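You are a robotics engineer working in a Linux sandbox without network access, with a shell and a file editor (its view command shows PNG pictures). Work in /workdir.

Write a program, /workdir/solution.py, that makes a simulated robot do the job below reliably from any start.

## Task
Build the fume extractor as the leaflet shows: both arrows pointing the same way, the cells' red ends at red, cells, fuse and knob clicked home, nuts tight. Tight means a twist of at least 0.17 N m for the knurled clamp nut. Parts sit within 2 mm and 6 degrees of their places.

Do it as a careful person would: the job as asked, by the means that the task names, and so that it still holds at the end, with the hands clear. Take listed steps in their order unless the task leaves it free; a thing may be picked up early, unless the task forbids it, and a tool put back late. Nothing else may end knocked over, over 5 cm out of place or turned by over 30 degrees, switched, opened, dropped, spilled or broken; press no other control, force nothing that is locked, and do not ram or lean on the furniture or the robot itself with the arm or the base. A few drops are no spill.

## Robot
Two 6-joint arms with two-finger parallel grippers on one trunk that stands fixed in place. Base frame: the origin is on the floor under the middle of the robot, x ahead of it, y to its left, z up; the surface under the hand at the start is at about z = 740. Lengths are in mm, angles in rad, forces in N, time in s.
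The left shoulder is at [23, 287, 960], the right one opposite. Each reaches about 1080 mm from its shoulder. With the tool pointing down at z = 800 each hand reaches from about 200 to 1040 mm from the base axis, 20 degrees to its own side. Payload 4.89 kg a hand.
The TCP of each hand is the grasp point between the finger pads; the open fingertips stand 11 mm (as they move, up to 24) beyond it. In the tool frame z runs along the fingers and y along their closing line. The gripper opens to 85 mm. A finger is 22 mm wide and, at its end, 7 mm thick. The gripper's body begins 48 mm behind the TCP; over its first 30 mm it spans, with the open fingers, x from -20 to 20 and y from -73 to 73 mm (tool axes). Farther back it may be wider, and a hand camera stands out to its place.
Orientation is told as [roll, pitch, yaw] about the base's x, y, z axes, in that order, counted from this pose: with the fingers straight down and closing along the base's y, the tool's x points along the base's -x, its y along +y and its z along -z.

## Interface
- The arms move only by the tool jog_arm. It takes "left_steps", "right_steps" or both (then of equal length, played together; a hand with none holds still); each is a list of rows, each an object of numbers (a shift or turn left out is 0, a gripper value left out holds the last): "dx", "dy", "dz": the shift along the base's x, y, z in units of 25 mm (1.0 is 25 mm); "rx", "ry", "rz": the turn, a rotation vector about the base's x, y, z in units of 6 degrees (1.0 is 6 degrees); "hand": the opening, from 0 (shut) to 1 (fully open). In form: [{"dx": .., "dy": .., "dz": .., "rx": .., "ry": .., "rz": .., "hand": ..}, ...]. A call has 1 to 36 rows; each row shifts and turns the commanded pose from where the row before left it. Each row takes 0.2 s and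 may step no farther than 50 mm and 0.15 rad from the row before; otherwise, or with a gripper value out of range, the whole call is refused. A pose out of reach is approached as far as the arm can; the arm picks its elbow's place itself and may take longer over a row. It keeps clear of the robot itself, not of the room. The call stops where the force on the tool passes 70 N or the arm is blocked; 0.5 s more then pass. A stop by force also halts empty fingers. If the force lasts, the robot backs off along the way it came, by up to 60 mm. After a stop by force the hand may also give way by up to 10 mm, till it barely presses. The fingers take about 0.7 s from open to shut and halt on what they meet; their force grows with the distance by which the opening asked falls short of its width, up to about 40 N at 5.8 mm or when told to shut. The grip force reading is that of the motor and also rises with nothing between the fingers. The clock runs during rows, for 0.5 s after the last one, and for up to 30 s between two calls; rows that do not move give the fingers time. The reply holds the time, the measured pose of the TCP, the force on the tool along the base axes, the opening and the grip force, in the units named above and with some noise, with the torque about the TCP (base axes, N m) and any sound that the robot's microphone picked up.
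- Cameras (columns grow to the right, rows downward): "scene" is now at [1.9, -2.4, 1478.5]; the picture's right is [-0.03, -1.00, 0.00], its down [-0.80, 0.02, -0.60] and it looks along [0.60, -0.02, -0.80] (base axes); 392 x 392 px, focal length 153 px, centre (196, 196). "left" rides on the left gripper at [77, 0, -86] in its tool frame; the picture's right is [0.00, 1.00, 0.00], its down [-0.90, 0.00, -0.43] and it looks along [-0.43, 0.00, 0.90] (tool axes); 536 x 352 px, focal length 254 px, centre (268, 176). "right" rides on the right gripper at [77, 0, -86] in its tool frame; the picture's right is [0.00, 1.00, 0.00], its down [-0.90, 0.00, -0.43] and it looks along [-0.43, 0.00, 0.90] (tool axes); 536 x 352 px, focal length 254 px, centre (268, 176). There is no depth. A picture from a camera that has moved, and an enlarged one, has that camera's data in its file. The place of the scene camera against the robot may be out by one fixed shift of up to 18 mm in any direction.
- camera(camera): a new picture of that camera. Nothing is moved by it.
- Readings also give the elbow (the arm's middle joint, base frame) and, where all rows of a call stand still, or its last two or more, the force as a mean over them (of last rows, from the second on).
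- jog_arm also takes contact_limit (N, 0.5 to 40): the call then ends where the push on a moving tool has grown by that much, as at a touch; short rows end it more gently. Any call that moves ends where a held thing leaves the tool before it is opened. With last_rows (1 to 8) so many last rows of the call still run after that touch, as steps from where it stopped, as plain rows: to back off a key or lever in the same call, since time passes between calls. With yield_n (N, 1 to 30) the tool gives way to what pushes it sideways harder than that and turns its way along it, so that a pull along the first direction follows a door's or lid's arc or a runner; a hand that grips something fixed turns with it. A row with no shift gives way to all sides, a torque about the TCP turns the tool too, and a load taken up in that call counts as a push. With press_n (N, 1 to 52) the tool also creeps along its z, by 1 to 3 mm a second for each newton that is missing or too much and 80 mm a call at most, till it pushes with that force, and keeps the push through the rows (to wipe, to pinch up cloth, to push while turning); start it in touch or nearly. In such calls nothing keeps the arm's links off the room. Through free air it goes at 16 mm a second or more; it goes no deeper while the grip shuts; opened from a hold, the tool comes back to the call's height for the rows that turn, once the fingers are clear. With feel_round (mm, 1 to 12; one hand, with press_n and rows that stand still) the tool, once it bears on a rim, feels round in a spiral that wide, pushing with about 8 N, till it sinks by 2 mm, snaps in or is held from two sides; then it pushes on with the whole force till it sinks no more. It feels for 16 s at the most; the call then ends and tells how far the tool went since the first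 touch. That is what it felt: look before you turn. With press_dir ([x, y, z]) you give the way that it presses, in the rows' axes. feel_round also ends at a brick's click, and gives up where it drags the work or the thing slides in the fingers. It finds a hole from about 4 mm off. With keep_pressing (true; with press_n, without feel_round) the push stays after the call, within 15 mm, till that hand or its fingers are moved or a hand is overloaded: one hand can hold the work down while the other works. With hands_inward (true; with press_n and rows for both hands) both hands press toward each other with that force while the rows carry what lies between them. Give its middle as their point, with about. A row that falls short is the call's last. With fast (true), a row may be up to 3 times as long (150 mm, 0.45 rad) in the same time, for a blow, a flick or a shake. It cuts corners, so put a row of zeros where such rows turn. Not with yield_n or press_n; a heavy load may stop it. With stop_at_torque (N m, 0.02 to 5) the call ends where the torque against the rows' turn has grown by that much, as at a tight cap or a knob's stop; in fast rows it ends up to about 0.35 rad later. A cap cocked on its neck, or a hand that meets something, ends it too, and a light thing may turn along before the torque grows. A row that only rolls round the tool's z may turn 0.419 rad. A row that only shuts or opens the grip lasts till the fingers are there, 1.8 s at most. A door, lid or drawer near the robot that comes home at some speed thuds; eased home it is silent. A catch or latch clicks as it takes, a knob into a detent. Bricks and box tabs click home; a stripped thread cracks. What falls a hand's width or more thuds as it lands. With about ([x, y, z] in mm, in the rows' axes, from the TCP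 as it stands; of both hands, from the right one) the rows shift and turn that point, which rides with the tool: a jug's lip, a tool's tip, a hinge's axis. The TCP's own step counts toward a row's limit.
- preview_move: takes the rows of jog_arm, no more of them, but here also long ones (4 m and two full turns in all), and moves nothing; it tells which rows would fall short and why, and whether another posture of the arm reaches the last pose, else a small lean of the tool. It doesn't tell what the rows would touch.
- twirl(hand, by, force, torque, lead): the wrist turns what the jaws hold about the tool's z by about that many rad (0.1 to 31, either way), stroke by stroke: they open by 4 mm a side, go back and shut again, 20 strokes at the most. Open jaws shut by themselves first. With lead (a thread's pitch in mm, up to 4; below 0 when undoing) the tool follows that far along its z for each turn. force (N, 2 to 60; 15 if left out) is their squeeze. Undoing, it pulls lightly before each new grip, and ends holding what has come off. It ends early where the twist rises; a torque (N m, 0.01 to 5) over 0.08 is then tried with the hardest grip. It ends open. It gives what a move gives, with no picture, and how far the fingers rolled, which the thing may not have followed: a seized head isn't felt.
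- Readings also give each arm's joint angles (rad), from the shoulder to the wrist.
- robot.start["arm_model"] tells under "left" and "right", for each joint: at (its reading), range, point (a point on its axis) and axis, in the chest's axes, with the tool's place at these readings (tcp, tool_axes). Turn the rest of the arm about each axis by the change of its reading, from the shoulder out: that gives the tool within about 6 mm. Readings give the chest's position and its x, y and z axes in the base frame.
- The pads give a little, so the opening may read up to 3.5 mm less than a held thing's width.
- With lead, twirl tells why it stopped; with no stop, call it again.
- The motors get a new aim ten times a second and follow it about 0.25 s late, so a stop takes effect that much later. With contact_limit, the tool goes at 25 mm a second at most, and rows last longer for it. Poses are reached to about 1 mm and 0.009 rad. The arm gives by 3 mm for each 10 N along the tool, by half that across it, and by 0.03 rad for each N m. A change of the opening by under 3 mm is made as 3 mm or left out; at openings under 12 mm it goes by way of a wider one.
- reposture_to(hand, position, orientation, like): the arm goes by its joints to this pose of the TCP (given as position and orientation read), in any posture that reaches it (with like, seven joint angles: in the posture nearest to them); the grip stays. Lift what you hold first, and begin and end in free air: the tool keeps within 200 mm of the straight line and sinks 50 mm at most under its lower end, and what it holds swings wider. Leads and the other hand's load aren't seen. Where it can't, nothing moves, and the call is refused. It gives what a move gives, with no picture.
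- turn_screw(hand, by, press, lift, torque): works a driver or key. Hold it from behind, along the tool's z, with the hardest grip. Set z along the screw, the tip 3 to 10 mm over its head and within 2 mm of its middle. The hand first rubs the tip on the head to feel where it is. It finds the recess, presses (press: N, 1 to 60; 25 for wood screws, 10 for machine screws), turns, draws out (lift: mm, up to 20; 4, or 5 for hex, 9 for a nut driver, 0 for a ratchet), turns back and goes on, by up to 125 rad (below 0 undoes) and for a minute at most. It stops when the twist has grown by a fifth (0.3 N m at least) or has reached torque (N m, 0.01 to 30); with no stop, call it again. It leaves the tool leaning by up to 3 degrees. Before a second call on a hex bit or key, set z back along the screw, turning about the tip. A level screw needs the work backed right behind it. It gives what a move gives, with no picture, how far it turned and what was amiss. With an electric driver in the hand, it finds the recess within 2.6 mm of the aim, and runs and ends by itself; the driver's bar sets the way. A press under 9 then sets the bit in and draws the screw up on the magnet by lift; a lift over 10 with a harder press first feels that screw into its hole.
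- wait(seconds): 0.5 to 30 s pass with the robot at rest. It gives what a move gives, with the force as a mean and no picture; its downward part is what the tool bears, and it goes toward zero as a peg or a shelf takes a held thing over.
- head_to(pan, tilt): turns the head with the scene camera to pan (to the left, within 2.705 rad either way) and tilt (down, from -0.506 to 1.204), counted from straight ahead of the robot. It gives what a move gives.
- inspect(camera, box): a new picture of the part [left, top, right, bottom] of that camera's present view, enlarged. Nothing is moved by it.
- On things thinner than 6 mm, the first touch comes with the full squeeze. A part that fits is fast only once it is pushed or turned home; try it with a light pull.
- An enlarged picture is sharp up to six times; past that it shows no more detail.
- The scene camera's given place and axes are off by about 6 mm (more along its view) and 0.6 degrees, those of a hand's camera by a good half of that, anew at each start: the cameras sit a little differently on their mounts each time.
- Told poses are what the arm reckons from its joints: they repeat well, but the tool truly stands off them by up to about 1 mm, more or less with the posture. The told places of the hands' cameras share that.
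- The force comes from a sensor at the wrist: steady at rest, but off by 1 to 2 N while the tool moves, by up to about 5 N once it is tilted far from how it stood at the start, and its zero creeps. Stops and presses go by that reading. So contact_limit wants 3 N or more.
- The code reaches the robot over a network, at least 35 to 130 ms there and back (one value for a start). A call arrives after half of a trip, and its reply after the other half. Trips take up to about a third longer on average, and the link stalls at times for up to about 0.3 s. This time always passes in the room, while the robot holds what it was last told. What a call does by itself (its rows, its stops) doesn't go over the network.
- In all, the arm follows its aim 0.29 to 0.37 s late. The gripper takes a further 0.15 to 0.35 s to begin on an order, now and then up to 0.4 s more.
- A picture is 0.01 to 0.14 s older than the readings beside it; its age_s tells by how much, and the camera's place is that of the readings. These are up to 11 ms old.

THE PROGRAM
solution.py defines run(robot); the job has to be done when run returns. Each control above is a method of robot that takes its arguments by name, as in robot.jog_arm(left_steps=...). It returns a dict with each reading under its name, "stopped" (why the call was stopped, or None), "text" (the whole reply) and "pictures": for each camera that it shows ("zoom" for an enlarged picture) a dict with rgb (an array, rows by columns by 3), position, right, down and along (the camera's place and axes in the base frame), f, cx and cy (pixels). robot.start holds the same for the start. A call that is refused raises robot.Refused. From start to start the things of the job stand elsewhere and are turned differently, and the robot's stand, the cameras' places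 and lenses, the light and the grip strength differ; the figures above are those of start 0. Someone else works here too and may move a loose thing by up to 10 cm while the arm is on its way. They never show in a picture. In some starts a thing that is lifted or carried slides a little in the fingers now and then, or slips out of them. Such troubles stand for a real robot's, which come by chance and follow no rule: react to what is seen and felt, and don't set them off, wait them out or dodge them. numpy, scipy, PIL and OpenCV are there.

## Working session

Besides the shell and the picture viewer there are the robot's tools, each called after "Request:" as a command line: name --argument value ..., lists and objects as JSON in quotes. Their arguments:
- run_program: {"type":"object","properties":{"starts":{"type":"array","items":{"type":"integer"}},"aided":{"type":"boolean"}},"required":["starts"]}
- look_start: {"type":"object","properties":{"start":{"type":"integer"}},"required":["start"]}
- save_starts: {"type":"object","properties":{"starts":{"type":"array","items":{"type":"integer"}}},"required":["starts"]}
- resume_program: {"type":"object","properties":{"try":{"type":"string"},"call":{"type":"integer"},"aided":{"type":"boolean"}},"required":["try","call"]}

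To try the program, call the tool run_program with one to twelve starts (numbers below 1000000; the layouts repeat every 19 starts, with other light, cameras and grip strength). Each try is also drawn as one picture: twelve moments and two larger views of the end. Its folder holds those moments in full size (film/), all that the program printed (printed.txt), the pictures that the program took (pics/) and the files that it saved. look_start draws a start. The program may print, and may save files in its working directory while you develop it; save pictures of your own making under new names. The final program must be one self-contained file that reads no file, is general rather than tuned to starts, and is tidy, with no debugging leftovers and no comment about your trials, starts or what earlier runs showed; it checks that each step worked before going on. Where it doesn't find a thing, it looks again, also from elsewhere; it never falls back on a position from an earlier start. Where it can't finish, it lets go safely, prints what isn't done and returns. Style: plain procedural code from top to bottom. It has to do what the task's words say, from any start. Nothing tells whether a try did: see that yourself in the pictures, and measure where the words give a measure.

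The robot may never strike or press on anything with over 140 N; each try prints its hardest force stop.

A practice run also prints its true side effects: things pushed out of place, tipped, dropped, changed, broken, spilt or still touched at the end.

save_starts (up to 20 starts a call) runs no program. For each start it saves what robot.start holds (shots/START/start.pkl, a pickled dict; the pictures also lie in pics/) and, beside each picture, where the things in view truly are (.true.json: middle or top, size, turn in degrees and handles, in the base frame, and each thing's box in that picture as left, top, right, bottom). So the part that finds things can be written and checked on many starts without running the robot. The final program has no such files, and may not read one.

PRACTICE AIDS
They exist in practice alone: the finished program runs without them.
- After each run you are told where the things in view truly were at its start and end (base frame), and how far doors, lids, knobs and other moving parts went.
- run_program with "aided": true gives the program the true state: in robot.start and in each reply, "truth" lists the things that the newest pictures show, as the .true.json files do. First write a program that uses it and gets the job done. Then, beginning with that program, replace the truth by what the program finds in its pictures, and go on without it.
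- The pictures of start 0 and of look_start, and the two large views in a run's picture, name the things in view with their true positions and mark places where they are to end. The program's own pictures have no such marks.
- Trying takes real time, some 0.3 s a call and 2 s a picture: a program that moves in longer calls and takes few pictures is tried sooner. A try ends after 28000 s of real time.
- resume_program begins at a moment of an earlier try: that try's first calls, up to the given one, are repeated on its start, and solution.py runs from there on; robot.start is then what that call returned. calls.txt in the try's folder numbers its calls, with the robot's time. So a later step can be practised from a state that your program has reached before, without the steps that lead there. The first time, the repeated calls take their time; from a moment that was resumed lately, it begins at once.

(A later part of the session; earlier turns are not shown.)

```bash
cd /workdir && cat src/d_arm.py src/e_room.py
```

```text
# ---------------------------------------------------------------- the arms

SIDE, OTHER = {"left": 1, "right": -1}, {"left": "right", "right": "left"}
DOWN = frame(R=np.diag([-1.0, 1.0, -1.0]))
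STILL = {"dx": 0.0}
UPPER_ARM, FOREARM, WRIST_OFFSET, WRIST, HAND = 425.0, 392.0, 134.0, 100.0, 242.0


def call(name, **arguments):
    reply = getattr(S.robot, name)(**arguments)
    if "left_position" in reply:
        S.now = reply
    S.clicks += any(line.startswith("heard") and ("snap" in line or "click" in line) for line in reply["text"].splitlines())
    return reply


def reading(hand, name):
    return np.array(S.now[hand + "_" + name], float)


def tool(hand):
    """The tool's pose, counted the way that its camera's place is."""
    R = Rotation.from_euler("xyz", reading(hand, "orientation")).as_matrix()
    return frame(reading(hand, "position") + S.offset[hand], R) @ DOWN


def opening(hand):
    return int(round(float(reading(hand, "opening"))))


def jaws(hand):
    """How far apart the pads' faces are."""
    return round(S.held.width) if S.held is not None and S.held.hand == hand else max(0, opening(hand))


def held_pose():
    return tool(S.held.hand) @ inv(S.held.G)


def posture(hand, T):
    """How the arm stands, elbow up, with its tool at T: its angles, its links, and whether it gets there."""
    side, z = SIDE[hand], T[:3, 2]
    shoulder = np.add(S.robot.start["arm_model"][hand]["point"][0], S.robot.start["chest position"])
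    wrist = T[:3, 3] - HAND * z
    out = wrist - shoulder
    radius = max(np.hypot(out[0], out[1]), WRIST_OFFSET)
    heading = np.arctan2(out[1], out[0]) + side * np.arcsin(WRIST_OFFSET / radius)
    ahead, across = np.array([[np.cos(heading), np.sin(heading), 0], [-np.sin(heading), np.cos(heading), 0]])
    link = unit(np.cross(z, across))
    inner = wrist - WRIST * link
    end = inner + side * WRIST_OFFSET * across
    span = np.linalg.norm(end - shoulder)
    bend = np.arccos(np.clip((UPPER_ARM ** 2 + span ** 2 - FOREARM ** 2) / (2 * UPPER_ARM * span), -1, 1))
    rise = np.arctan2((end - shoulder)[2], (end - shoulder) @ ahead) + bend
    elbow = shoulder + UPPER_ARM * (np.cos(rise) * ahead + np.sin(rise) * Z)
    angles = np.array([heading, -np.arctan2(link[2], link @ ahead), np.arcsin(np.clip(z @ across, -1, 1)),
                       np.arctan2(np.cross(link, T[:3, 0]) @ z, -link @ T[:3, 0])])
    links = [(elbow, end), (end + side * 20 * across, inner), (inner - 20 * link, wrist), (wrist - 20 * z, wrist + 70 * z)]
    good = 240 < span < UPPER_ARM + FOREARM - 8 and radius > 260 and abs(angles[2]) < 1.25 and abs(angles[3]) < 2.88
    return SimpleNamespace(angles=angles, links=links, span=span, good=good)


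def between(hand, A, B, stride):
    """Poses from A to B on a straight line, the wrist turning the way that its joints allow."""
    a, b = posture(hand, A).angles, posture(hand, B).angles
    shares = np.linspace(0, 1, 9)

    def pose(share):
        angles = a + share * (b - a)
        R = Rotation.from_euler("ZYX", angles[:3]) * Rotation.from_rotvec(Z * angles[3])
        return frame(A[:3, 3] + share * (B - A)[:3, 3], R.as_matrix()) @ DOWN

    swing = 8 * max(np.linalg.norm(difference(inv(pose(s)) @ pose(t))[3:]) for s, t in zip(shares, shares[1:]))
    count = int(np.ceil(max(1, np.linalg.norm((B - A)[:3, 3]) / stride, swing / 0.14)))
    return [pose((k + 1) / count) for k in range(count)]


def row(A, B):
    turned = Rotation.from_matrix(B[:3, :3] @ A[:3, :3].T).as_rotvec(degrees=True)
    return dict(zip(("dx", "dy", "dz", "rx", "ry", "rz"), np.r_[(B - A)[:3, 3] / 25, turned / 6].tolist()))


def move(hand, *goals, stride=45.0, width=None, rest=0, **options):
    """Takes the tool through the goals, with a pause at each corner. Tells whether it was stopped."""
    rows, pose = [], tool(hand)
    for goal in goals:
        poses = [pose] + between(hand, pose, goal, stride)
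        rows += [STILL] * bool(rows) + [row(A, B) for A, B in zip(poses, poses[1:])]
        pose = goal
    rows += [STILL] * rest
    if width is not None:
        rows[0] = dict(rows[0], hand=float(width / FULL_OPENING))
    return any(call("jog_arm", **{hand + "_steps": rows[first:first + 36]}, **options)["stopped"]
               for first in range(0, len(rows), 36))


def set_grip(hand, width):
    call("jog_arm", **{hand + "_steps": [{"hand": float(np.clip(width / FULL_OPENING, 0, 1))}]})


def press(hand, forces):
    """Presses straight down with one force after another till something clicks, then eases off. Tells whether it clicked."""
    clicks, rows = S.clicks, {hand + "_steps": [STILL] * 7}
    for force in forces:
        if S.clicks == clicks:
            call("jog_arm", **rows, press_n=force, press_dir=[0, 0, -1])
    call("jog_arm", **rows, press_n=2, press_dir=[0, 0, -1])
    return S.clicks > clicks


# ---------------------------------------------------------------- what is in the way

MAP_CORNER, MAP_SIZE, REACHES = np.array([-480, -700]), (900, 1400), np.array([0, 1, 2, 3, 4, 6, 9])
SHARED, SIDE_WALL, BACK_WALL = 330.0, 735.0, 330.0  # how far from the board's middle an arm may go: across, outward, ahead
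LINK_SKIN = 50 * np.r_[ring(1, 0, sides=10), ring(0.7, -0.7, sides=8), [-Z]]


def things(without=None):
    """The models and poses of all that is known to lie about."""
    return [(HOUSING, S.housing), (FIXTURES, S.board), (LEAFLET, S.board)] + [
        (part.kind.model, part.T) for part in S.parts if part is not without and part.T is not None]


def map_cell(points):
    cell = np.round(np.asarray(points)[..., :2] - S.board[:2, 3] - MAP_CORNER).astype(int)
    return np.clip(cell[..., 0], 0, MAP_SIZE[0] - 1), np.clip(cell[..., 1], 0, MAP_SIZE[1] - 1)


def map_places(x, y):
    return np.stack(np.meshgrid(x, y, indexing="ij"), -1) + S.board[:2, 3] + MAP_CORNER


def table_height():
    return S.board[2, 3] - BOARD


def obstacles(without=None):
    """The height of everything, millimetre by millimetre, and the greatest height within each of the reaches."""
    heights = S.cloth + np.float32(table_height())
    for model, T in things(without):
        for corners, planes in zip(model.corners, model.planes):
            corners, normals = carry(T, corners), planes[:, :3] @ T[:3, :3].T
            x, y = map_cell(corners)
            covered = np.zeros((np.ptp(x) + 1, np.ptp(y) + 1), np.uint8)
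            cv2.fillConvexPoly(covered, cv2.convexHull(np.c_[y - y.min(), x - x.min()].astype(np.int32)), 1)
            up = normals[:, 2] > 0.2
            places = map_places(np.arange(x.min(), x.max() + 1), np.arange(y.min(), y.max() + 1))
            tops = ((normals @ T[:3, 3] - planes[:, 3])[up] - places @ normals[up, :2].T) / normals[up, 2]
            region = heights[x.min():x.max() + 1, y.min():y.max() + 1]
            np.maximum(region, covered * np.minimum(tops.min(2, initial=9999), corners[:, 2].max()), out=region)
    return np.array([cv2.dilate(heights, cv2.getStructuringElement(cv2.MORPH_ELLIPSE, (2 * r + 1,) * 2)) for r in REACHES])


def clearance(room, points):
    """About how near the points come to anything, up to the largest reach; below 0 if they are inside."""
    x, y = map_cell(points)
    above = (points[:, 2] - room[:, x, y]).min(1)
    return min(above[0], REACHES[-1], np.hypot(REACHES[:-1], np.maximum(above[1:], 0)).min())


def arm_clearance(room, hand, T, width):
    """The clearance of the gripper's body and the arm's links; below 0 also where the arm cannot or may not go."""
    arm = posture(hand, T)
    if not arm.good:
        return -1.0
    spine = np.vstack([np.linspace(a, b, 2 + int(np.linalg.norm(b - a) / 30)) for a, b in arm.links])
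    points = np.r_[carry(T, gripper(width).body), (spine[:, None] + LINK_SKIN).reshape(-1, 3)]
    outward = SIDE[hand] * (points[:, 1] - S.board[1, 3])
    if outward.min() < -SHARED or outward.max() > SIDE_WALL or points[:, 0].max() > S.board[0, 3] + BACK_WALL:
        return -1.0
    return clearance(room, points)


def in_free_air(room, hand, T, width, load=np.zeros((0, 3))):
    lower = shift(z=-8) @ T
    return arm_clearance(room, hand, lower, width) > 5 and clearance(room, carry(lower, np.r_[gripper(width).fingers, load])) > 8


def fly(hand, goal, width=None, rest=0):
    """Takes the tool to the goal: straight up as far as needed, across, and straight down. Tells whether it got there."""
    room, start, widest = obstacles(), tool(hand), max(jaws(hand), round(width or 0))
    load = np.zeros((0, 3)) if S.held is None else carry(inv(S.held.G), S.held.kind.crust)
    lowest = min(start[2, 3], goal[2, 3])
    for level in np.arange(lowest, max(lowest + 1, table_height() + 300), 15):
        up, over = (shift(z=max(0, level - T[2, 3])) @ T for T in (start, goal))
        if all(in_free_air(room, hand, T, widest, load) for T in [up] + between(hand, up, over, 20)):
            break
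    if up[2, 3] > start[2, 3] and move(hand, up, stride=30):
        return False
    stopped = move(hand, over, width=width, rest=rest if over[2, 3] == goal[2, 3] else 0)
    if not stopped and over[2, 3] > goal[2, 3]:
        stopped = move(hand, goal, stride=25, rest=rest)
    return not stopped and np.linalg.norm((tool(hand) - goal)[:3, 3]) < 4


def park(hand):
    """Takes the hand aside, to where its camera looks at the housing."""
    fly(hand, aimed(carry(S.board, 70 * Z), 650, -68 * SIDE[hand], 35), FULL_OPENING, rest=2)


def travel(hand, goal, width=None, rest=0):
    """Makes this the working hand, and takes it to the goal."""
    if S.working != hand:
        park(S.working)
        S.working = hand
    return fly(hand, goal, width, rest)


def approach(hand, goal, width=None):
    """Travels to the goal, the last of the way down slowly and ready to stop at a touch."""
    return travel(hand, shift(z=35) @ goal, width) and not move(hand, goal, stride=5, rest=2, contact_limit=10)


# ---------------------------------------------------------------- taking pictures

def view_of(camera, shot):
    rgb = np.asarray(shot["rgb"])
    R = Rotation.from_matrix(np.stack([shot["right"], shot["down"], shot["along"]], 1)).as_matrix()
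    smooth = cv2.GaussianBlur((rgb * S.gain[camera]).astype(np.float32), (0, 0), 0.7)
    blinds = [(gripper(jaws(OTHER[camera])).whole, tool(OTHER[camera]), 1.0), (gripper(jaws(camera)).blind, tool(camera), 1.0)]
    return SimpleNamespace(camera=camera, rgb=rgb, smooth=smooth, told=frame(shot["position"], R), f=shot["f"],
                           middle=np.array([shot["cx"], shot["cy"]]), blinds=blinds, grain=3.0, maps={})


def viewpoint(hand, T):
    """Where a picture would be taken from with the tool at T."""
    shot = S.robot.start["pictures"][hand]
    return SimpleNamespace(camera=hand, rgb=shot["rgb"], told=T @ CAMERA, f=shot["f"], middle=np.array([shot["cx"], shot["cy"]]),
                           blinds=[(gripper(jaws(hand)).blind, T, 1.0)])


def picture(hand, points=None, border=0.0):
    """A new view from a hand's camera, enlarged round the points and a border (mm) if there are any."""
    if points is None:
        shot = call("camera", camera=hand)["pictures"][hand]
    else:
        wide = viewpoint(hand, tool(hand))
        size = np.array(wide.rgb.shape[1::-1])
        pixels = np.clip(project(wide, np.vstack([points + border * step for step in (X, -X, Y, -Y, Z, -Z)])), 0, size)
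        span = size * np.clip((np.ptp(pixels, axis=0) / size).max(), 1 / 6, 1)
        corner = np.clip((pixels.min(0) + pixels.max(0) - span) / 2, 0, size - span)
        shot = call("inspect", camera=hand, box=np.r_[corner, corner + span].tolist())["pictures"]["zoom"]
    R = np.stack([shot["right"], shot["down"], shot["along"]], 1)
    S.offset[hand] = (frame(shot["position"], R) @ inv(CAMERA))[:3, 3] - reading(hand, "position")
    return view_of(hand, shot)


def aimed(point, distance, yaw, tilt=0.0):
    """The tool's pose that puts a point a little above the middle of the picture, clear of the fingers."""
    T = turn(Z, yaw) @ turn(Y, -tilt) @ DOWN
    return frame(point - carry(T @ CAMERA, (0, -0.07 * distance, distance))) @ T


def hand_for(point):
    """The hand on the point's side, or the working one if the point is near the middle."""
    aside = point[1] - S.board[1, 3]
    return S.working if abs(aside) < 100 else "left" if aside > 0 else "right"


def look_at(part):
    """Two close views of the part's place, from well apart directions."""
    point, size = carry(part.T, part.kind.middle), part.kind.size
    hand, room, others, views, used = hand_for(point), obstacles(), things(part), [], []
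    spots = point + 0.3 * size * np.r_[ring(1, 0, sides=6), [Z]]
    for _ in range(2):
        options = []
        for yaw, tilt, distance in itertools.product(range(-150, 151, 30), (0, 15), (150 + size, 210 + size)):
            T = aimed(point, distance, yaw, tilt)
            if all(abs(yaw - other) >= 60 for other in used) and in_free_air(room, hand, T, jaws(hand)):
                shown = len(unhidden(viewpoint(hand, T), spots, np.arange(len(spots)), others))
                swing = abs(abs(yaw - used[-1]) - 90) if used else abs(yaw)
                options.append((swing - 30 * shown + distance - tilt, yaw, T))
        if not options:
            break
        _, yaw, T = min(options, key=lambda option: option[0])
        used.append(yaw)
        travel(hand, T, rest=2)
        views.append(picture(hand, spots, 0.45 * size + 8))
    return views


# ---------------------------------------------------------------- finding the housing and truing the cameras

def biggest_blob(mask):
    count, labels, stats, middles = cv2.connectedComponentsWithStats(mask.astype(np.uint8))
    return middles[1 + stats[1:, cv2.CC_STAT_AREA].argmax()] if count > 1 else None


def pads_seen(hand):
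    """The pose of the hand's own pads in its camera."""
    pads = gripper(opening(hand)).pads
    view = picture(hand, carry(tool(hand), pads.hull), 9)
    view.blinds = []
    rough = match(pads, [("black", *skin(pads.corners[0])), ("black", *skin(pads.corners[1]))], tool(hand), [view], 1.2, (6, 6, 6))[1]
    found = fit(pads, rough, [view], (4, 4, 4, 0.4, 0.4, 0.4), (2, 1.2, 0.7, 0.5))
    return SimpleNamespace(seen=inv(eye_of(view)) @ found.T, told=view.told, support=found.support)


def housing_in(view, step, slack):
    """Fits the housing to the view, from about where it was."""
    others = things()[1:] + ([] if S.held is None else [(S.held.kind.model, held_pose())])
    rough = match(HOUSING, (), S.housing, [view], step, (4, 4, 4), others)[1]
    found = fit(HOUSING, rough, [view], (3, 3, 3, slack, slack, slack), (2.5, 1.5, 1, 0.6), others)
    return SimpleNamespace(T=found.T, seen=inv(eye_of(view)) @ found.T, told=view.told, support=found.support)


def housing_seen(hand, step):
    return housing_in(picture(hand, carry(S.housing, HOUSING.hull), 10), step, 1.0)


def check_housing():
    """Measures the housing anew with the working hand's camera. Tells whether it is still there."""
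    found = housing_seen(S.working, 1.0)
    if found.support > 0.3:
        S.housing = found.T
    return found.support > 0.3


def side_views(points):
    """The waiting hand's view of the points, set right by where it shows the housing."""
    view = picture(OTHER[S.working], np.r_[points, carry(S.housing, HOUSING.hull)], 6)
    found = housing_in(view, 1.5, 0.3)
    view.told = S.housing @ inv(found.T) @ view.told
    return [view] if found.support > 0.25 else []


def true_camera(hand, pads, sightings):
    """Sets the camera's mount so that it sees the pads on the hand, and the housing in one place from everywhere."""
    ray = axes(5 * Z, Y, 5 * Z - CAMERA[:3, 3])

    def errors(x):
        mount, housing = nudge(x[:6]), S.housing @ nudge(x[6:])
        rows = [x[:6] / (5, 5, 5, 0.008, 0.008, 0.008)]
        rows += [difference(inv(ray) @ CAMERA @ mount @ p.seen @ ray) / (0.1, 0.1, 0.6, 0.01, 0.01, 0.01) for p in pads]
        rows += [difference(inv(housing) @ s.told @ mount @ s.seen) / (0.5, 0.5, 0.6, 0.003, 0.003, 0.002) for s in sightings]
        return np.concatenate(rows)

    x = least_squares(errors, np.zeros(12), loss="soft_l1", x_scale=np.tile(np.repeat([1, 0.005], 3), 2)).x
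    MOUNT[hand] = nudge(x[:6])
    S.housing = S.board = S.housing @ nudge(x[6:])
```

```bash
cd /workdir && cat src/f_start.py src/g_plan.py
```

```text
def find_housing():
    """The housing's pose, if a hand's camera shows it from where it is."""
    paint = [("orange", *skin(HOUSING.corners[0])), ("black", *skin(HOUSING.corners[1]))]
    for view in sorted((picture(hand) for hand in SIDE), key=lambda view: -tint(view, "orange").sum()):
        pixel = biggest_blob(cv2.morphologyEx(tint(view, "orange"), cv2.MORPH_OPEN, np.ones((3, 3))))
        if pixel is not None:
            place = on_level(view, pixel, TABLE + 30) - 20 * Z
            rough = [match(HOUSING, paint, frame(place) @ turn(Z, yaw), [view], 5, (9, 9, 2)) for yaw in range(0, 360, 6)]
            T = match(HOUSING, paint, max(rough, key=lambda r: r[0])[1], [view], 2, (3, 3, 4))[1]
            found = fit(HOUSING, T, [view], (5, 5, 5, 0.5, 0.5, 3))
            if found.support > 0.25:
                return found.T
    return None


def wake(robot):
    S.robot, S.now, S.working, S.held, S.parts, S.misses, S.clicks = robot, robot.start, "right", None, [], [], 0
    S.offset = {hand: np.zeros(3) for hand in SIDE}
    S.cloth = np.zeros(MAP_SIZE, np.float32)
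    S.gain = {hand: 190 / np.median(np.reshape(robot.start["pictures"][hand]["rgb"][:200], (-1, 3)), 0) for hand in SIDE}
    MOUNT.update({hand: np.eye(4) for hand in SIDE})


def get_ready():
    """Finds the housing and trues both cameras on it. Tells whether that worked."""
    pads = {hand: [pads_seen(hand)] for hand in SIDE}
    S.housing = S.board = np.eye(4)
    for hand in SIDE:
        true_camera(hand, pads[hand], [])
    found = find_housing()
    for ahead, aside in ((560, 180), (460, 260), (660, 260)):
        if found is None:
            for hand in SIDE:
                move(hand, shift(ahead, SIDE[hand] * aside, TABLE + 380) @ DOWN, rest=2)
            found = find_housing()
    if found is None:
        return False
    S.housing = S.board = found
    for hand in SIDE:
        sightings = []
        for yaw, tilt in ((-90, 0), (-45, 15), (0, 0), (45, 15), (90, 0)):
            goal = aimed(carry(S.housing, 30 * Z), 240, yaw, tilt)
            if in_free_air(obstacles(), hand, goal, 85) and travel(hand, goal, rest=3):
                sightings.append(housing_seen(hand, 2.0))
        sightings = [sighting for sighting in sightings if sighting.support > 0.3]
        if len(sightings) < 2:
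            return False
        pads[hand].append(pads_seen(hand))
        true_camera(hand, [p for p in pads[hand] if p.support > 0.3], sightings)
    return True


# ---------------------------------------------------------------- finding the loose parts

LOOKOUTS = [(10, -170, 70), (-110, 0, 0), (10, 170, -70), (-190, -200, -20), (-190, 200, 20),
            (50, 0, 110), (50, 0, -110), (60, 280, 10), (60, -280, -10), (-260, 0, 90)]
SEARCH_ORDER = [CELL, CARBON, DUST, COVER, FAN, KNOB, FUSE, NUT, PLEATED, GUARD]
SURE, FAIR, POOR = 0.7, 0.5, 0.3  # how well a find agrees with the pictures


def loose_parts():
    return [part for part in S.parts if not part.built]


def lose(part, last):
    """Notes that it is no longer known where the part is."""
    part.T, part.worth, part.last = None, 0.0, last


def silhouette(view, models, grow=2):
    """Where the view shows these models."""
    mask, eye = np.zeros(view.rgb.shape[:2], np.uint8), inv(eye_of(view))
    for model, T, *_ in models:
        for corners in model.corners:
            corners = carry(T, corners)
            if carry(eye, corners)[:, 2].min() > 5:
                cv2.fillConvexPoly(mask, cv2.convexHull(np.clip(project(view, corners), -9999, 9999).astype(np.int32)), 1)
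    return cv2.dilate(mask, np.ones((2 * grow + 1,) * 2)) > 0


def cloth_in(view):
    """Large coloured patches that are no part of the kit."""
    mask = (tint(view, "cloth") > tint(view, "blue")) & ~silhouette(view, things() + view.blinds)
    width = int(view.f * 22 / (view.told[2, 3] - table_height()))
    seeds = cv2.erode(mask.astype(np.uint8), np.ones((width, width))) > 0
    labels = cv2.connectedComponents(cv2.morphologyEx(mask.astype(np.uint8), cv2.MORPH_OPEN, np.ones((5, 5))))[1]
    return np.isin(labels, labels[seeds]) & (labels > 0)


def map_cloth(views):
    """Notes where cloth lies about, as heaps that rise from their edges."""
    places = map_places(np.arange(0, MAP_SIZE[0], 2), np.arange(0, MAP_SIZE[1], 2))
    points = np.dstack([places, np.full(places.shape[:2], table_height() + 3)])
    yes, no = np.zeros((2, *places.shape[:2]), bool)
    for view in views:
        pixels = project(view, points)
        shown = inside(view, pixels) & (sample(silhouette(view, things()[2:] + view.blinds).astype(np.uint8), pixels) == 0)
        cloth = sample(cloth_in(view).astype(np.uint8), pixels) > 0
        yes, no = yes | shown & cloth, no | shown & ~cloth
    inward = 2 * cv2.distanceTransform((yes & ~no).astype(np.uint8), cv2.DIST_L2, 3)
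    S.cloth = cv2.resize(np.minimum(1.3 * inward, 75), MAP_SIZE[::-1])


def surface_under(view, pixel, heights, above):
    """The place on the surface that a thing rests on, whose middle is seen at this pixel so far above it."""
    origin, ray = sight(view, pixel)
    points = origin + ray * np.arange(60, 1200, 2.0)[:, None]
    ground = heights[map_cell(points)]
    first = np.argmax(points[:, 2] < ground + above)
    return np.r_[points[first, :2], ground[first]]


def taken(point, within):
    """Whether a known part has its middle near the point."""
    return any(np.linalg.norm(carry(part.T, part.kind.middle) - point) < within for part in S.parts if part.T is not None)


def free_berths(kind):
    """The poses that a part has in those of the board's places for it which hold no known part."""
    return [S.board @ T for T in kind.berths if not taken(carry(S.board @ T, kind.middle), 20)]


def in_sight(view, points):
    """The share of the points that lie in the picture and behind no gripper."""
    return len(unhidden(view, points, np.arange(len(points)), ())) / len(points)


def signs_of(kind, view, in_housing):
    """How much each place of the view stands out by the part's colour, or for a colourless one by edges, where nothing known is."""
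    colour, width = kind.paint[0][0], kind.size * view.f / (view.told[2, 3] - table_height())
    known = things()[2:] + view.blinds
    if not in_housing and colour not in ("purple", "yellow", "green", "blue"):
        known += [(HOUSING, S.housing)]
    free = ~silhouette(view, known) & (cv2.dilate(cloth_in(view).astype(np.uint8), np.ones((5, 5))) == 0)
    if colour not in ("plain", "pale"):
        inner, outer = (cv2.GaussianBlur(tint(view, colour) * free, (0, 0), share * width) for share in (0.25, 0.6))
        return inner - outer, width
    free &= ~silhouette(view, [(RAISED, S.board)], 3)
    edges = np.array([cv2.GaussianBlur(np.clip(facing, 0, None) * free, (0, 0), 0.35 * width) for facing in edge_maps(view, 1)])
    return 4 * np.minimum(edges[:4], edges[4:]).max(0), width


def likely_poses(kind, view, in_housing, room):
    """Sets of rough poses to try: where such a part was last or is kept, then the places where the view suggests one."""
    signs, width = signs_of(kind, view, in_housing)
    lasts, places = [part.last for part in loose_parts() if part.kind is kind and part.last is not None], []
    for v, u in np.argwhere((signs > 0.03) & (signs == cv2.dilate(signs, np.ones((int(0.6 * width),) * 2)))):
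        place = surface_under(view, (u + 0.5, v + 0.5), room[0], min(kind.size / 4, 15))
        x, y, _ = carry(inv(S.board), place)
        away = min((np.linalg.norm(place[:2] - T[:2, 3]) for T in lasts), default=0)
        if -410 < x < 220 and abs(y) < 450:
            places.append((signs[v, u] * np.exp(-(away / 300) ** 2), place))
    places.sort(key=lambda place: -place[0])
    count = 0 if kind.thick and not lasts and not in_housing else 5
    return [[T] for T in lasts + free_berths(kind)] + [lying_at(kind, place) for _, place in places[:count]]


def resting(kind, T, view, room):
    """One view tells little of distance: slides the pose along the line of sight till the part rests on something, and rates it there."""
    points, floor = carry(T, kind.crust), cv2.erode(room[0], np.ones((5, 5)))
    ray = unit(carry(T, kind.middle) - eye_of(view)[:3, 3])
    for slide in sorted(range(-90, 91), key=abs):
        x, y = map_cell(points + slide * ray)
        heights = points[:, 2] + slide * ray[2]
        if np.mean(heights < floor[x, y] - 0.5) < 0.04 and (heights - room[2, x, y]).min() < 0.5:
            break
    level = frame(kind.middle, T[:3, :3].T)
    found = settle(kind, frame(slide * ray) @ T, [view], things(), (2, 2, 0.1, 3, 3, 3), (1.5, 1, 0.6), level)
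    found.worth *= min(1.0, in_sight(view, carry(found.T, kind.crust)) / 0.9) ** 3
    return found


def seek(kind, view, in_housing):
    """Tries to recognise the doubtful parts of a kind in enlarged pictures of the likely places."""
    parts = [part for part in loose_parts() if part.kind is kind and part.worth < SURE]
    finds = [SimpleNamespace(T=part.T, worth=part.worth) for part in parts if part.T is not None]
    for part in parts:
        part.T, part.worth = None, 0.0
    room = obstacles()
    for poses in likely_poses(kind, view, in_housing, room):
        middle = carry(poses[0], kind.middle)
        spots = middle + kind.size / 4 * box(-1, 1, -1, 1, -0.7, 0.7)
        sure = [np.linalg.norm(carry(found.T, kind.middle) - middle) for found in finds if found.worth >= SURE]
        if len(sure) < len(parts) and min(sure, default=99) > 14 and in_sight(view, spots) == 1 and not taken(middle, 8):
            close = picture(view.camera, spots, 0.5 * kind.size + 8)
            fits = recognise(kind, poses, [close], things(), 6)
            fits = [resting(kind, T, close, room) for T in [found.T for found in fits] + poses[:1]]
            for found in fits:
                if kind.thick and len(poses) > 1 and abs(found.T[:3, 1] @ unit(middle - view.told[:3, 3])) < 0.3:
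                    found.worth /= 2
            finds.append(best_of(fits))
    for found in sorted(finds, key=lambda found: -found.worth):
        middle = carry(found.T, kind.middle)
        missed = any(other is kind and np.linalg.norm(point - middle) < 10 for other, point in S.misses)
        if parts and not missed and not taken(middle, 12):
            if found.worth > FAIR:
                part = parts.pop(0)
                part.T, part.worth = found.T, found.worth
            elif found.worth > POOR:
                S.guesses.append((found.worth, kind, found.T))


def survey(wanted):
    """Looks for all loose parts anew; for those of the wanted kind, from as many places as it takes."""
    views, S.guesses = [], []
    for part in loose_parts():
        lose(part, part.last if part.T is None else part.T)
    for count, (x, y, yaw) in enumerate(LOOKOUTS):
        doubtful = [part.kind for part in loose_parts() if part.worth < (SURE if count < 3 else FAIR)]
        kinds = [kind for kind in SEARCH_ORDER if (count < 5 or kind is wanted) and any(kind is other for other in doubtful)]
        point = carry(S.board, (x, y, 0))
        hand, goal = hand_for(point), aimed(point, 380, yaw, -10)
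        if (kinds or count < 3) and posture(hand, goal).good and travel(hand, goal, FULL_OPENING, rest=2):
            views.append(picture(hand))
            for kind in kinds:
                seek(kind, views[-1], count >= 3)
        if count == 2:
            map_cloth(views)
    missing = [part for part in loose_parts() if part.T is None and part.kind is wanted]
    guesses = sorted((guess for guess in S.guesses if guess[1] is wanted), key=lambda guess: -guess[0])
    if missing and guesses:
        missing[0].T = guesses[0][2]
    elif missing:
        S.misses.clear()


def steadied(kind, T):
    """The pose of a small part, set level if it is so within what can be measured."""
    up = max((side * T[:3, k] for side in (-1, 1) for k in range(3)), key=lambda axis: axis[2])
    if kind.size > 30 or angle(up, Z) > 2.5:
        return T
    return about(carry(T, kind.middle), nudge(np.r_[0, 0, 0, np.cross(up, Z)]), T)


def study(part, least):
    """Measures the part from close by. Tells whether it is there, with at least this agreement."""
    kind, others, first = part.kind, things(part), part.T
    for _ in range(2):
        middle, views = carry(part.T, kind.middle), look_at(part)
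        if not views:
            break
        place = np.r_[middle[:2], obstacles(part)[0][map_cell(middle)]]
        rough = lying_at(kind, place) + [shift(z=up) @ part.T for up in (-12, 12, 24)]
        near = best_of([settle(kind, part.T, views, others)] + recognise(kind, [part.T], views, others, 3))
        far = best_of(recognise(kind, rough, views, others, 5))
        found = far if far.worth > near.worth + 0.03 else near
        part.T, part.worth = steadied(kind, found.T), found.worth
        if found.worth < POOR or found.worth > 0.8 or np.linalg.norm(carry(part.T, kind.middle) - middle) < 5:
            break
    T, worth = part.T, part.worth
    lose(part, first)
    if not views or worth < least or taken(carry(T, kind.middle), 8):
        S.misses.append((kind, carry(first, kind.middle)))
        return False
    part.T, part.worth = T, worth
    return True


# ---------------------------------------------------------------- choosing how to take a part and set it down

BACK = 14.0  # how far the fingers go in and out along their length


def levelled(kind, T):
    """The pose of a lying round part, rolled so that its x axis is level."""
    if kind.round_about is None or kind is NUT or abs(T[2, :3] @ kind.round_about) > 0.7:
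        return T
    return min((T @ turn(kind.round_about, degrees) for degrees in range(180)), key=lambda rolled: abs(rolled[2, 0]))


def variants(kind, T):
    return [T @ same for same in kind.alike]


def best_reach(room, hand, poses, way, shorts):
    """The easiest of the part's poses to have the hand at, with the fingers shut on it and open beside it.
    shorts: how far above that pose the hand may stay."""
    options, best = [], SimpleNamespace(cost=np.inf)
    for P in poses:
        T = P @ way.G
        arm = posture(hand, T) if T[2, 2] < -np.cos(np.radians(63)) else None
        if arm is not None and arm.good and posture(hand, shift(z=90) @ T).good:
            camera_low = max(0.0, -T[2, 0])
            cost = angle(T[:3, 2], -Z) / 8 + 6 * camera_low + arm.angles[3] ** 2 / 2 + max(0.0, arm.span - 700) / 25
            options.append((cost, P, T))
    for cost, P, T in sorted(options, key=lambda option: option[0]):
        if cost + 2 >= best.cost:
            break
        for short, gap in itertools.product(shorts, (6, 4, 2.5)):
            at, wide = shift(z=short) @ T, max(12, round(way.width + 2 * gap)) if way.width else 0
            total = cost + 2 * short + 6 - gap
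            if total + 2 >= best.cost:
                continue
            fingers = np.r_[gripper(round(way.width)).fingers, gripper(wide).fingers]
            if clearance(room, carry(at, fingers)) < 0.2:
                continue
            beside = min(clearance(room, carry(shift(z=3) @ at, fingers)),
                         clearance(room, carry(at @ shift(z=-BACK), gripper(wide).fingers)))
            body = min(arm_clearance(room, hand, pose, wide) for pose in (at, at @ shift(z=-BACK)))
            total += 7 / np.clip(beside, 0.1, 3.5) + max(0.0, 6 - body)
            if beside > 0.5 and body >= 2 and total < best.cost:
                best = SimpleNamespace(cost=total, P=P, short=short, wide=wide)
    return best


def best_plan(part, goals, shorts, holds):
    """The best hand and hold for bringing the part from where it lies to one of the goals, or None."""
    room, best, least = obstacles(part), None, np.inf
    poses = variants(part.kind, levelled(part.kind, part.T))
    for way, hand in itertools.product(holds, SIDE):
        cost = way.cost + 2 * (S.working != hand) + 6 * sum(way is failed for failed in part.failed)
        if cost < least:
            take = best_reach(room, hand, poses, way, range(way.give + 1))
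            cost += take.cost
        if cost < least:
            cost += best_reach(room, hand, goals, way, shorts).cost
        if cost < least:
            best, least = SimpleNamespace(cost=cost, hand=hand, way=way, take=take), cost
    return best


def free_place(near):
    """A roomy place on the table in front of the board."""
    room = cv2.distanceTransform((obstacles()[0] < table_height() + 1).astype(np.uint8), cv2.DIST_L2, 3)
    places = carry(S.board, [(x, y, -BOARD) for x in (-230, -260, -290) for y in range(-150, 151, 25)])
    return max(places, key=lambda place: min(room[map_cell(place)], 90) - 0.05 * np.linalg.norm(place - near))


def resting_poses(kind, up, near):
    """Poses in which a part can be set down with this axis up."""
    if kind.thick and up is Z:
        return [T for berth in free_berths(kind) for T in variants(kind, berth)]
    rest = upright(up) @ frame(-kind.middle)
    place = frame(free_place(near) - Z * carry(rest, kind.model.hull)[:, 2].min())
    yaws = (0,) if up is kind.round_about else range(0, 360, 30)
    return [T for yaw in yaws for T in variants(kind, place @ turn(Z, yaw) @ rest)]


# ---------------------------------------------------------------- taking, holding and letting go

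def grips(hand, width):
    return max(1.2, width - 4.5) < reading(hand, "opening") < width + 2.5


def close_in(hand, grasp, way, wide):
    """Brings the open fingers round the part; for a flat part, till they are just clear of the ground."""
    move(hand, grasp @ shift(z=-BACK), stride=10)
    if not way.low:
        return not move(hand, grasp, stride=3, rest=2, contact_limit=6) or np.linalg.norm((tool(hand) - grasp)[:3, 3]) < 2
    growth = fingertip(way.width) - fingertip(wide)
    touch = grasp @ shift(z=growth)
    if move(hand, shift(z=2) @ touch, stride=3, rest=2, contact_limit=8):
        return False
    move(hand, shift(z=-5) @ touch, stride=0.5, contact_limit=3)
    move(hand, shift(z=0.6) @ tool(hand) @ shift(z=-growth), rest=1)
    return True


def take(part, plan):
    """Picks the part up. Where it has been moved meanwhile, or is missed, the hand comes away empty."""
    hand, way, kind, lifted = plan.hand, plan.way, part.kind, shift(z=plan.take.short)
    if not approach(hand, lifted @ plan.take.P @ way.G @ shift(z=-BACK - 6), plan.take.wide):
        return False
    view = picture(hand, carry(part.T, kind.model.hull), 8)
    level = frame(kind.middle, plan.take.P[:3, :3].T)
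    found = settle(kind, plan.take.P, [view], things(part), (1, 1, 0.3, 0.3, 0.3, 1), pivot=level)
    if found.worth < 0.4 * part.worth:
        return False
    if close_in(hand, lifted @ found.T @ way.G, way, plan.take.wide):
        set_grip(hand, 0)
    if not grips(hand, way.width):
        let_go(plan.take.wide)
        return False
    G = inv(found.T) @ tool(hand)
    S.held = SimpleNamespace(kind=kind, hand=hand, width=way.width, G=G @ shift(y=inv(G)[1] @ [*kind.middle, 1]))
    lose(part, found.T)
    return not move(hand, shift(z=22) @ tool(hand), stride=6) and grips(hand, way.width)


def check_hold():
    """Measures in new pictures how the part sits in the fingers. Tells whether it is still there."""
    held, kind, hand = S.held, S.held.kind, S.held.hand
    if not grips(hand, held.width):
        return False
    hull, others = carry(held_pose(), kind.model.hull), things()
    views = [picture(hand, hull, 9)] + side_views(hull)
    pads = tool(hand) @ shift(z=fingertip(held.width) - 5)
    slid = [about(pads[:3, 3], turn(pads[:3, 1], degrees), held_pose()) for degrees in range(-24, 25, 4)]
    rough = max((match(kind.model, kind.paint, T, views, 1.2, (8, 0, 8), others, pads[:3, :3]) for T in slid), key=lambda r: r[0])[1]
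    kept, moved = (settle(kind, T, views, others, (1.5, 0.5, 1.5, 0.7, 4, 0.7), pivot=inv(T) @ pads) for T in (held_pose(), rough))
    found = moved if moved.worth > kept.worth + 0.02 else kept
    if found.worth > 0.2:
        held.G = inv(found.T) @ tool(hand)
    return found.worth > 0.2


def let_go(wide):
    S.held = None
    set_grip(S.working, wide)
    move(S.working, tool(S.working) @ shift(z=-BACK), stride=7)


def put_down(part):
    """Sets down whatever is in the fingers, the right way up if the hand can manage that."""
    held, hand, kind, near = S.held, S.held.hand, part.kind, held_pose()[:3, 3]
    room, wide = obstacles(), min(FULL_OPENING, opening(hand) + 12)
    if reading(hand, "opening") > 1.2:
        reaches = (best_reach(room, hand, resting_poses(kind, up, near), held, range(0, 12, 2)) for up in kind.ups)
        reach = next((reach for reach in reaches if reach.cost < np.inf), None)
        goal = frame(free_place(near) - near - Z * (carry(held_pose(), kind.model.hull) - near)[:, 2].min()) @ held_pose()
        if reach is not None:
            goal, wide = reach.P, max(reach.wide, opening(hand) + 5)
        if approach(hand, shift(z=6) @ goal @ held.G):
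            move(hand, shift(z=-14) @ tool(hand), stride=1, contact_limit=3)
    lose(part, held_pose())
    if grips(hand, held.width):
        part.T = part.last
    let_go(wide)


def turn_over(part):
    """Moves a part that cannot be built in from where it lies. Tells whether it found a way."""
    for up in part.kind.ups:
        plan = best_plan(part, resting_poses(part.kind, up, part.T[:3, 3]), range(3), part.kind.holds)
        if plan is not None:
            if not take(part, plan):
                part.failed.append(plan.way)
            if S.held is not None:
                put_down(part)
            return True
    return False
```

```bash
cd /workdir && cat src/h_jobs.py; cat devtail.py build.py x0.py x4.py lg.sh
```

```text
# ---------------------------------------------------------------- building a part in

def step(name, kind, seat, entry, rest=0.0, shorts=(0,), force=0):
    """seat: the part's place in the housing's axes. entry: how high above it the part first meets its guides.
    rest: how high it sits before it is fastened. shorts: how far above the seat it may be let go. force: what clicks it home."""
    return SimpleNamespace(name=name, kind=kind, seat=seat, entry=entry, rest=rest, shorts=shorts, force=force,
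                           fast=False, pushes=0)


def slot_step(name, kind, slot):
    return step(name, kind, shift(DUCT_X, SLOTS[slot][0], 34), 61, shorts=range(0, 30 if kind.thick else 7))


STEPS = [slot_step("fan", FAN, 1), slot_step("dust filter", DUST, 4), slot_step("pleated filter", PLEATED, 3),
         slot_step("carbon filter", CARBON, 2), slot_step("outlet guard", GUARD, 0), slot_step("inlet guard", GUARD, 5),
         step("inner cell", CELL, shift(*HOLDERS[0], 17) @ shift(y=0.7), 15, 7, range(0, 7, 2), 16),
         step("outer cell", CELL, shift(*HOLDERS[1], 17) @ shift(y=0.7), 15, 7, range(0, 7, 2), 16),
         step("fuse", FUSE, shift(*SOCKET, 25.6), 6.5, 1.2, range(3), 26),
         step("knob", KNOB, shift(*SHAFT, 25.2), 10.1, 1, range(3), 16),
         step("cover", COVER, shift(DUCT_X, 0, 65.3), 8.5),
         step("near nut", NUT, shift(*STUDS[0], 69.3), 5, 3.8), step("far nut", NUT, shift(*STUDS[1], 69.3), 5, 3.8)]
PUSH = hold(np.zeros(3), X, -Z, 0)[0]
TIGHT = 0.24


def height_over(seat):
    middle = S.held.kind.middle
    return carry(inv(S.housing) @ held_pose(), middle)[2] - carry(seat, middle)[2]


def line_up(seat, height):
    """Brings the held part to a height above its seat, and corrects by sight till it stands right over it."""
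    hand, hull = S.held.hand, S.held.kind.model.hull
    for _ in range(4):
        goal = S.housing @ shift(z=height) @ seat @ S.held.G
        if move(hand, shift(z=4) @ goal, stride=10) or move(hand, goal, stride=4, rest=3):
            return False
        if not check_housing() or not check_hold():
            return False
        error = carry(inv(S.housing) @ held_pose(), hull) - carry(shift(z=height) @ seat, hull)
        if np.abs(error[:, :2]).max() < 0.4 and np.abs(error[:, 2]).max() < 1.2:
            break
    return True


def sink(seat, entry, lowest):
    """Lowers the held part into its guides till it meets something or has come down to the lowest height."""
    hand = S.held.hand
    for height, stride, limit in ((entry - 6, 1, 4), (lowest + 5, 4, 8), (lowest, 1, 4)):
        way_down = height_over(seat) - max(height, lowest)
        if way_down > 0.5 and move(hand, shift(z=-way_down) @ tool(hand), stride=stride, contact_limit=limit):
            break
    return height_over(seat)


def coaxial(G):
    """Whether a nut held this way turns about its own axis with the wrist."""
    return angle(G[:3, 2], -Z) < 4 and np.linalg.norm((G @ [0, 0, fingertip(23) - 5, 1])[:2]) < 1.2


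def put_in(part, job):
    """Carries the held part to its seat, fastens it if the hold allows, and lets go. Tells whether it got in."""
    held, hand = S.held, S.held.hand
    shorts = [*job.shorts, job.shorts[-1] + 1]
    put = best_reach(obstacles(), hand, variants(job.kind, S.housing @ job.seat), held, shorts)
    if put.cost == np.inf or not travel(hand, shift(z=job.entry + 16) @ put.P @ held.G, rest=2):
        return False
    if not check_housing() or not check_hold() or (job.kind is NUT and not coaxial(held.G)):
        return False
    near = [P for P in variants(job.kind, S.housing @ job.seat) if np.linalg.norm(difference(inv(P) @ held_pose())[3:]) < 0.6]
    put = best_reach(obstacles(), hand, near, held, shorts)
    if put.cost == np.inf:
        return False
    seat, lowest = inv(S.housing) @ put.P, put.short or -2
    for attempt in range(3):
        if not line_up(seat, job.entry + 3):
            return False
        height = sink(seat, job.entry, lowest)
        if height > job.entry - 3 > job.rest and attempt and grips(hand, held.width):
            call("jog_arm", **{hand + "_steps": [STILL] * 3}, press_n=6, press_dir=[0, 0, -1], feel_round=2)
            press(hand, ())
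            height = sink(seat, job.entry, lowest)
        if not grips(hand, held.width):
            return False
        if height < max(job.rest, put.short) + 2.5:
            break
        move(hand, shift(z=job.entry + 7 - height) @ tool(hand), stride=6)
    else:
        return False
    if job.kind is NUT:
        job.fast = screw_down(hand)
    elif job.force and put.short == 0 and angle(tool(hand)[:3, 2], -Z) < 32:
        job.fast = press(hand, (job.force, 26))
    part.T, job.pushes = S.housing @ seat, 0
    let_go(put.wide if job.kind is not NUT else opening(hand))
    return True


def bring(part, job):
    """Takes the part and builds it in, or else leaves it lying better. Tells whether there was any way to take it."""
    holds = [way for way in job.kind.holds if job.kind is not NUT or coaxial(way.G)]
    plan = best_plan(part, variants(job.kind, S.housing @ job.seat), job.shorts, holds)
    if plan is None:
        return turn_over(part)
    job.fast = False
    if not (take(part, plan) and put_in(part, job)):
        part.failed.append(plan.way)
        if S.held is not None:
            put_down(part)
    return True


def screw_down(hand):
    """Twirls the nut under the fingers. Tells whether it got tight."""
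    for _ in range(2):
        reply = call("twirl", hand=hand, by=24, torque=TIGHT, lead=0.8)
        if reply["stopped"] or reply.get("fingers rolled", 0) < 23:
            return True
    return False


def fasten(part, job):
    """Comes back to a part that sits in its guides: screws a nut down, and pushes any other home with the shut fingers."""
    hand, room = S.working, obstacles(part)
    if job.kind is NUT:
        way, poses = NUT.holds[0], variants(NUT, S.housing @ shift(z=misfit(part, job)[1]) @ job.seat)
    else:
        top = np.r_[carry(part.T, job.kind.middle)[:2], carry(part.T, job.kind.model.hull)[:, 2].max()]
        way, poses = PUSH, [frame(top, S.housing[:3, :3]) @ spin for spin in spins(Z, 8)]
    reach = best_reach(room, hand, poses, way, range(2))
    if reach.cost == np.inf or not approach(hand, reach.P @ way.G @ shift(z=-BACK if job.kind is NUT else -6), reach.wide):
        return
    if job.kind is NUT:
        job.fast = close_in(hand, reach.P @ way.G, way, reach.wide) and screw_down(hand)
    else:
        move(hand, tool(hand) @ shift(z=12), stride=1, contact_limit=4)
        press(hand, (job.force, 26, 36) if job.force else (8,))
        job.fast = True
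    move(hand, tool(hand) @ shift(z=-BACK), stride=7)


def misfit(part, job):
    """How far the part is off its seat: sideways, upward, and in degrees."""
    kind, T = job.kind, inv(S.housing) @ part.T
    offset = carry(T, kind.middle) - carry(job.seat, kind.middle)
    if kind.round_about is not None:
        tilt = angle(T[:3, :3] @ kind.round_about, job.seat[:3, :3] @ kind.round_about)
    else:
        tilt = np.degrees(min(np.linalg.norm(difference(inv(job.seat) @ V)[3:]) for V in variants(kind, T)))
    return np.hypot(offset[0], offset[1]), offset[2], tilt


def build_in(job):
    """Goes on from whatever it sees till a part sits fast in the seat. Tells whether it does."""
    searches = 0
    for _ in range(16):
        parts = [part for part in loose_parts() if part.kind is job.kind]
        if any(part.T is None for part in parts) and searches < 6:
            searches += 1
            survey(job.kind)
        parts = [part for part in parts if part.T is not None]
        if not parts and searches == 6:
            return False
        part = min(parts, key=lambda part: len(part.failed) + (misfit(part, job)[0] > 5) * 99, default=None)
        if part is None or not study(part, 0.55 if searches < 3 else 0.4):
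            continue
        if misfit(part, job)[0] < 10:
            check_housing()
        sideways, up, tilt = misfit(part, job)
        if sideways < 2.5 and up < 1.5 and tilt < 5 and (job.fast or not job.rest):
            part.built = True
            return True
        if sideways < 3 and tilt < 15 and up < max(job.rest + 2.5, job.entry - 6) and job.pushes < 3:
            job.pushes += 1
            fasten(part, job)
        elif not bring(part, job) or (part.T is not None and misfit(part, job)[0] > 3 and len(part.failed) % 4 == 3):
            lose(part, part.T)
    return False


def run(robot):
    wake(robot)
    if not get_ready():
        print("Not done: nothing is built, for the housing was not found.")
        return
    S.parts = [SimpleNamespace(kind=job.kind, T=None, last=None, worth=0.0, built=False, failed=[]) for job in STEPS]
    left = list(STEPS)
    while left and build_in(left[0]):
        left.pop(0)
    park(S.working)
    print("Not done: " + ", ".join(job.name for job in left) + "." if left else "The fume extractor is built.")

# ======== development tail (not part of the final program)
import json as _json, os as _os, time as _time, pickle as _pickle, glob as _glob
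from PIL import Image as _Image
np.set_printoptions(suppress=True, precision=2, linewidth=220)
_log = open('log.txt', 'w'); _N = SimpleNamespace(calls=0, pics=0, t0=_time.time())
def log(*a):
    print(f"[{S.now['time']:6.1f} c{_N.calls}]", *a, file=_log, flush=True)
def say(*a):
    log(*a); print(*a)
def d6(T): return difference(T) * [1, 1, 1, 57.3, 57.3, 57.3]
def brief(h, o):
    extra = [l for l in o['text'].split('\n') if l and not l.startswith(('left_', 'right_', 'time', 'chest', 'head', 'truth'))]
    p = carry(inv(S.housing), tool(h)[:3, 3]) if getattr(S, 'housing', None) is not None else 0
    extra = [l.split('; the commanded')[0] for l in extra if 'joints allow' not in l]
    return f"{h[0]} p={np.round(p,1)} o={np.degrees(o[h+'_orientation']).round(1)} F={o[h+'_contact_force']} M={o[h+'_ft_torque']} w={o[h+'_opening']} g={o[h+'_grip_force']} {' | '.join(extra)}"
_call = call
def call(name, **a):
    o = _call(name, **a); _N.calls += 1
    if 'left_position' in o:
        h = a.get('hand') or ('left' if 'left_steps' in a else 'right' if 'right_steps' in a else S.working or 'left')
        opts = {k: (np.round(v, 2).tolist() if k == 'press_dir' else v) for k, v in a.items() if not k.endswith('steps') and k != 'hand'}
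        log('  ', name, len(a.get(h + '_steps', [])), opts or '', brief(h, o))
    if name=='twirl': log('TWIRL',{k:v for k,v in o.items() if not k.startswith(('left_','right_','chest','head','pictures','text','truth'))})
    return o
def overlay(view, items, others=(), s=1.5):
    im = cv2.resize(np.ascontiguousarray(view.rgb).astype(np.uint8), None, fx=s, fy=s, interpolation=cv2.INTER_CUBIC)
    for k, (m, T) in enumerate(items):
        for u in project(view, carry(T, m.points[edges_in_view(m, T, view, others)])):
            cv2.circle(im, (int((u[0] * s - 0.5) * 16), int((u[1] * s - 0.5) * 16)), 12, [(0, 255, 0), (0, 255, 255), (255, 0, 255)][k % 3], -1, cv2.LINE_AA, 4)
    return im
def show(tag, views, items, others=()):
    _N.pics += 1
    name = f"o{_N.pics:03d}_{tag.replace(' ', '_')}.jpg"
    if views: _Image.fromarray(np.hstack([overlay(v, items, others) for v in views[:3]])).save(name, quality=88)
    return name

def layout(): return int(_os.getcwd().split('start')[-1].split('_')[0])
KINDS={'fan':FAN,'dust':DUST,'pleated':PLEATED,'carbon':CARBON,'guard':GUARD,'cell':CELL,'fuse':FUSE,'knob':KNOB,'cover':COVER,'nut':NUT}
_settle=settle
def settle(kind,T,views,others,*a,**k):
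    r=_settle(kind,T,views,others,*a,**k)
    if not getattr(_N,'quiet',0): log('settle',kind.name,f'w {r.worth:.2f} sup {r.support:.2f} col {r.colour:.2f} n {r.count} moved',d6(inv(T)@r.T),show(kind.name,views,[(kind.model,r.T)],others))
    return r
_rec=recognise
def recognise(kind,poses,views,others,*a,**k):
    _N.quiet=1; t=_time.time(); rs=_rec(kind,poses,views,others,*a,**k); _N.quiet=0; r=best_of(rs)
    if len(views)==1: return rs
    log('recognise',kind.name,len(views),f'w {r.worth:.2f} sup {r.support:.2f} col {r.colour:.2f} n {r.count} at',carry(inv(S.board)@r.T,kind.middle),'up',r.T[2,:3],f'{_time.time()-t:.1f}s',show('r_'+kind.name,views,[(kind.model,r.T)],others)); return rs
_rest=resting
def resting(kind,T,view,room):
    _N.quiet=1; r=_rest(kind,T,view,room); _N.quiet=0; r.kind=kind; r.view=view; return r
_best=best_of
def best_of(f):
    r=_best(f)
    if hasattr(r,'kind'): log('seek',r.kind.name,f'w {r.worth:.2f} sup {r.support:.2f} col {r.colour:.2f} n {r.count} at',carry(inv(S.board)@r.T,r.kind.middle),'up',r.T[2,:3],show('s_'+r.kind.name,[r.view],[(r.kind.model,r.T)],things()) if r.worth>0.3 else '')
    return r
_hs=housing_in
def housing_in(v,*a):
    r=_hs(v,*a); log('housing',v.camera,round(r.support,2),d6(inv(S.housing)@r.T)); return r
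_bp=best_plan
def best_plan(part,goals,*a,**k):
    t=_time.time(); p=_bp(part,goals,*a,**k)
    log('plan',part.kind.name,f'{_time.time()-t:.1f}s',p and f'cost {p.cost:.1f} {p.hand} hold {[w is p.way for w in part.kind.holds].index(True)} take {p.take.cost:.1f} short {p.take.short} wide {p.take.wide}'); return p
_ch=check_hold
def check_hold():
    G=S.held.G; r=_ch(); log('hold',r,'change in tool',d6(inv(S.held.G)@G)); return r
_mf=misfit
def _trace(name,arg=lambda *a:'',loud=lambda r:False):
    f=globals()[name]
    def g(*a,**k):
        log('>>',name,arg(*a)); r=f(*a,**k); log('<<',name,r)
        if loud(r): _N.notes.append(f"{name}({arg(*a)})")
        return r
    globals()[name]=g
_N.notes=[]; _pn=lambda p,*a:p.kind.name; _bad=lambda r:r is False; _any=lambda r:True
_trace('survey',lambda k:k.name,_any); _trace('study',_pn,_bad); _trace('take',_pn,_bad); _trace('put_in',_pn,_bad); _trace('put_down',_pn,_any); _trace('turn_over',_pn,_any)
_trace('fasten',_pn,_any); _trace('line_up'); _trace('sink'); _trace('press'); _trace('screw_down')
_bi=build_in
def build_in(job):
    log('=======',job.name); before=[id(p) for p in S.parts if p.built]; r=_bi(job)
    new=[p for p in S.parts if p.built and id(p) not in before]
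    log('======= done',job.name,r,new and np.round(_mf(new[0],job),2))
    _pickle.dump(dict(S={k:v for k,v in vars(S).items() if k not in('robot','parts')},parts=[{**vars(p),'kind':[n for n,k in KINDS.items() if k is p.kind][0],'failed':[]} for p in S.parts],MOUNT=MOUNT,start={k:v for k,v in S.robot.start.items()},calls=_N.calls),open(f'state{[j is job for j in STEPS].index(True)+1}.pkl','wb'))
    return r
_run=run
def run(robot):
    try: _run(robot)
    finally: print('t',round(S.now['time']),'real',round(_time.time()-_N.t0),'notes',' '.join(_N.notes))
"""build.py [experiment.py] : joins src into solution.py, with the development tail and an experiment if one is named"""
import sys, glob
s=''.join(open(f).read() for f in sorted(glob.glob('/workdir/src/*.py')))
if len(sys.argv)>1:
    s+=open('/workdir/devtail.py').read()
    for f in sys.argv[1:]: s+='\n'+open(f).read()
open('/workdir/solution.py','w').write(s); compile(s,'solution.py','exec'); print(s.count('\n'),'lines')

def run(robot):
    wake(robot)
    try:
        if not get_ready(): return
        S.parts = [SimpleNamespace(kind=job.kind, T=None, last=None, worth=0.0, built=False, failed=[]) for job in STEPS]
        print([job.name for job in STEPS[6:] if not build_in(job)])
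        park(S.working)
    finally: print('t',round(S.now['time']),'real',round(_time.time()-_N.t0),'notes',' '.join(_N.notes))
#!/bin/bash
# lg.sh run from to  [all]
if [ -z "$4" ]; then F='jog_arm|housing|seek|settle'; else F='housing (left|right)|seek'; fi
awk "/$2/{p=1} p{print} p&&/$3/{exit}" runs/$1/log.txt | grep -v -E "$F" | sed -e 's/stopped in row/STOP row/; s/: the force on the tool changed by as much as was asked//; s/ M=\[[^]]*\]//; s/ (left hand)//; s/ (right hand)//; s/contact_limit/cl/; s/, .press_dir.: \[0, 0, -1\]//' | cut -c1-${W:-190}
```

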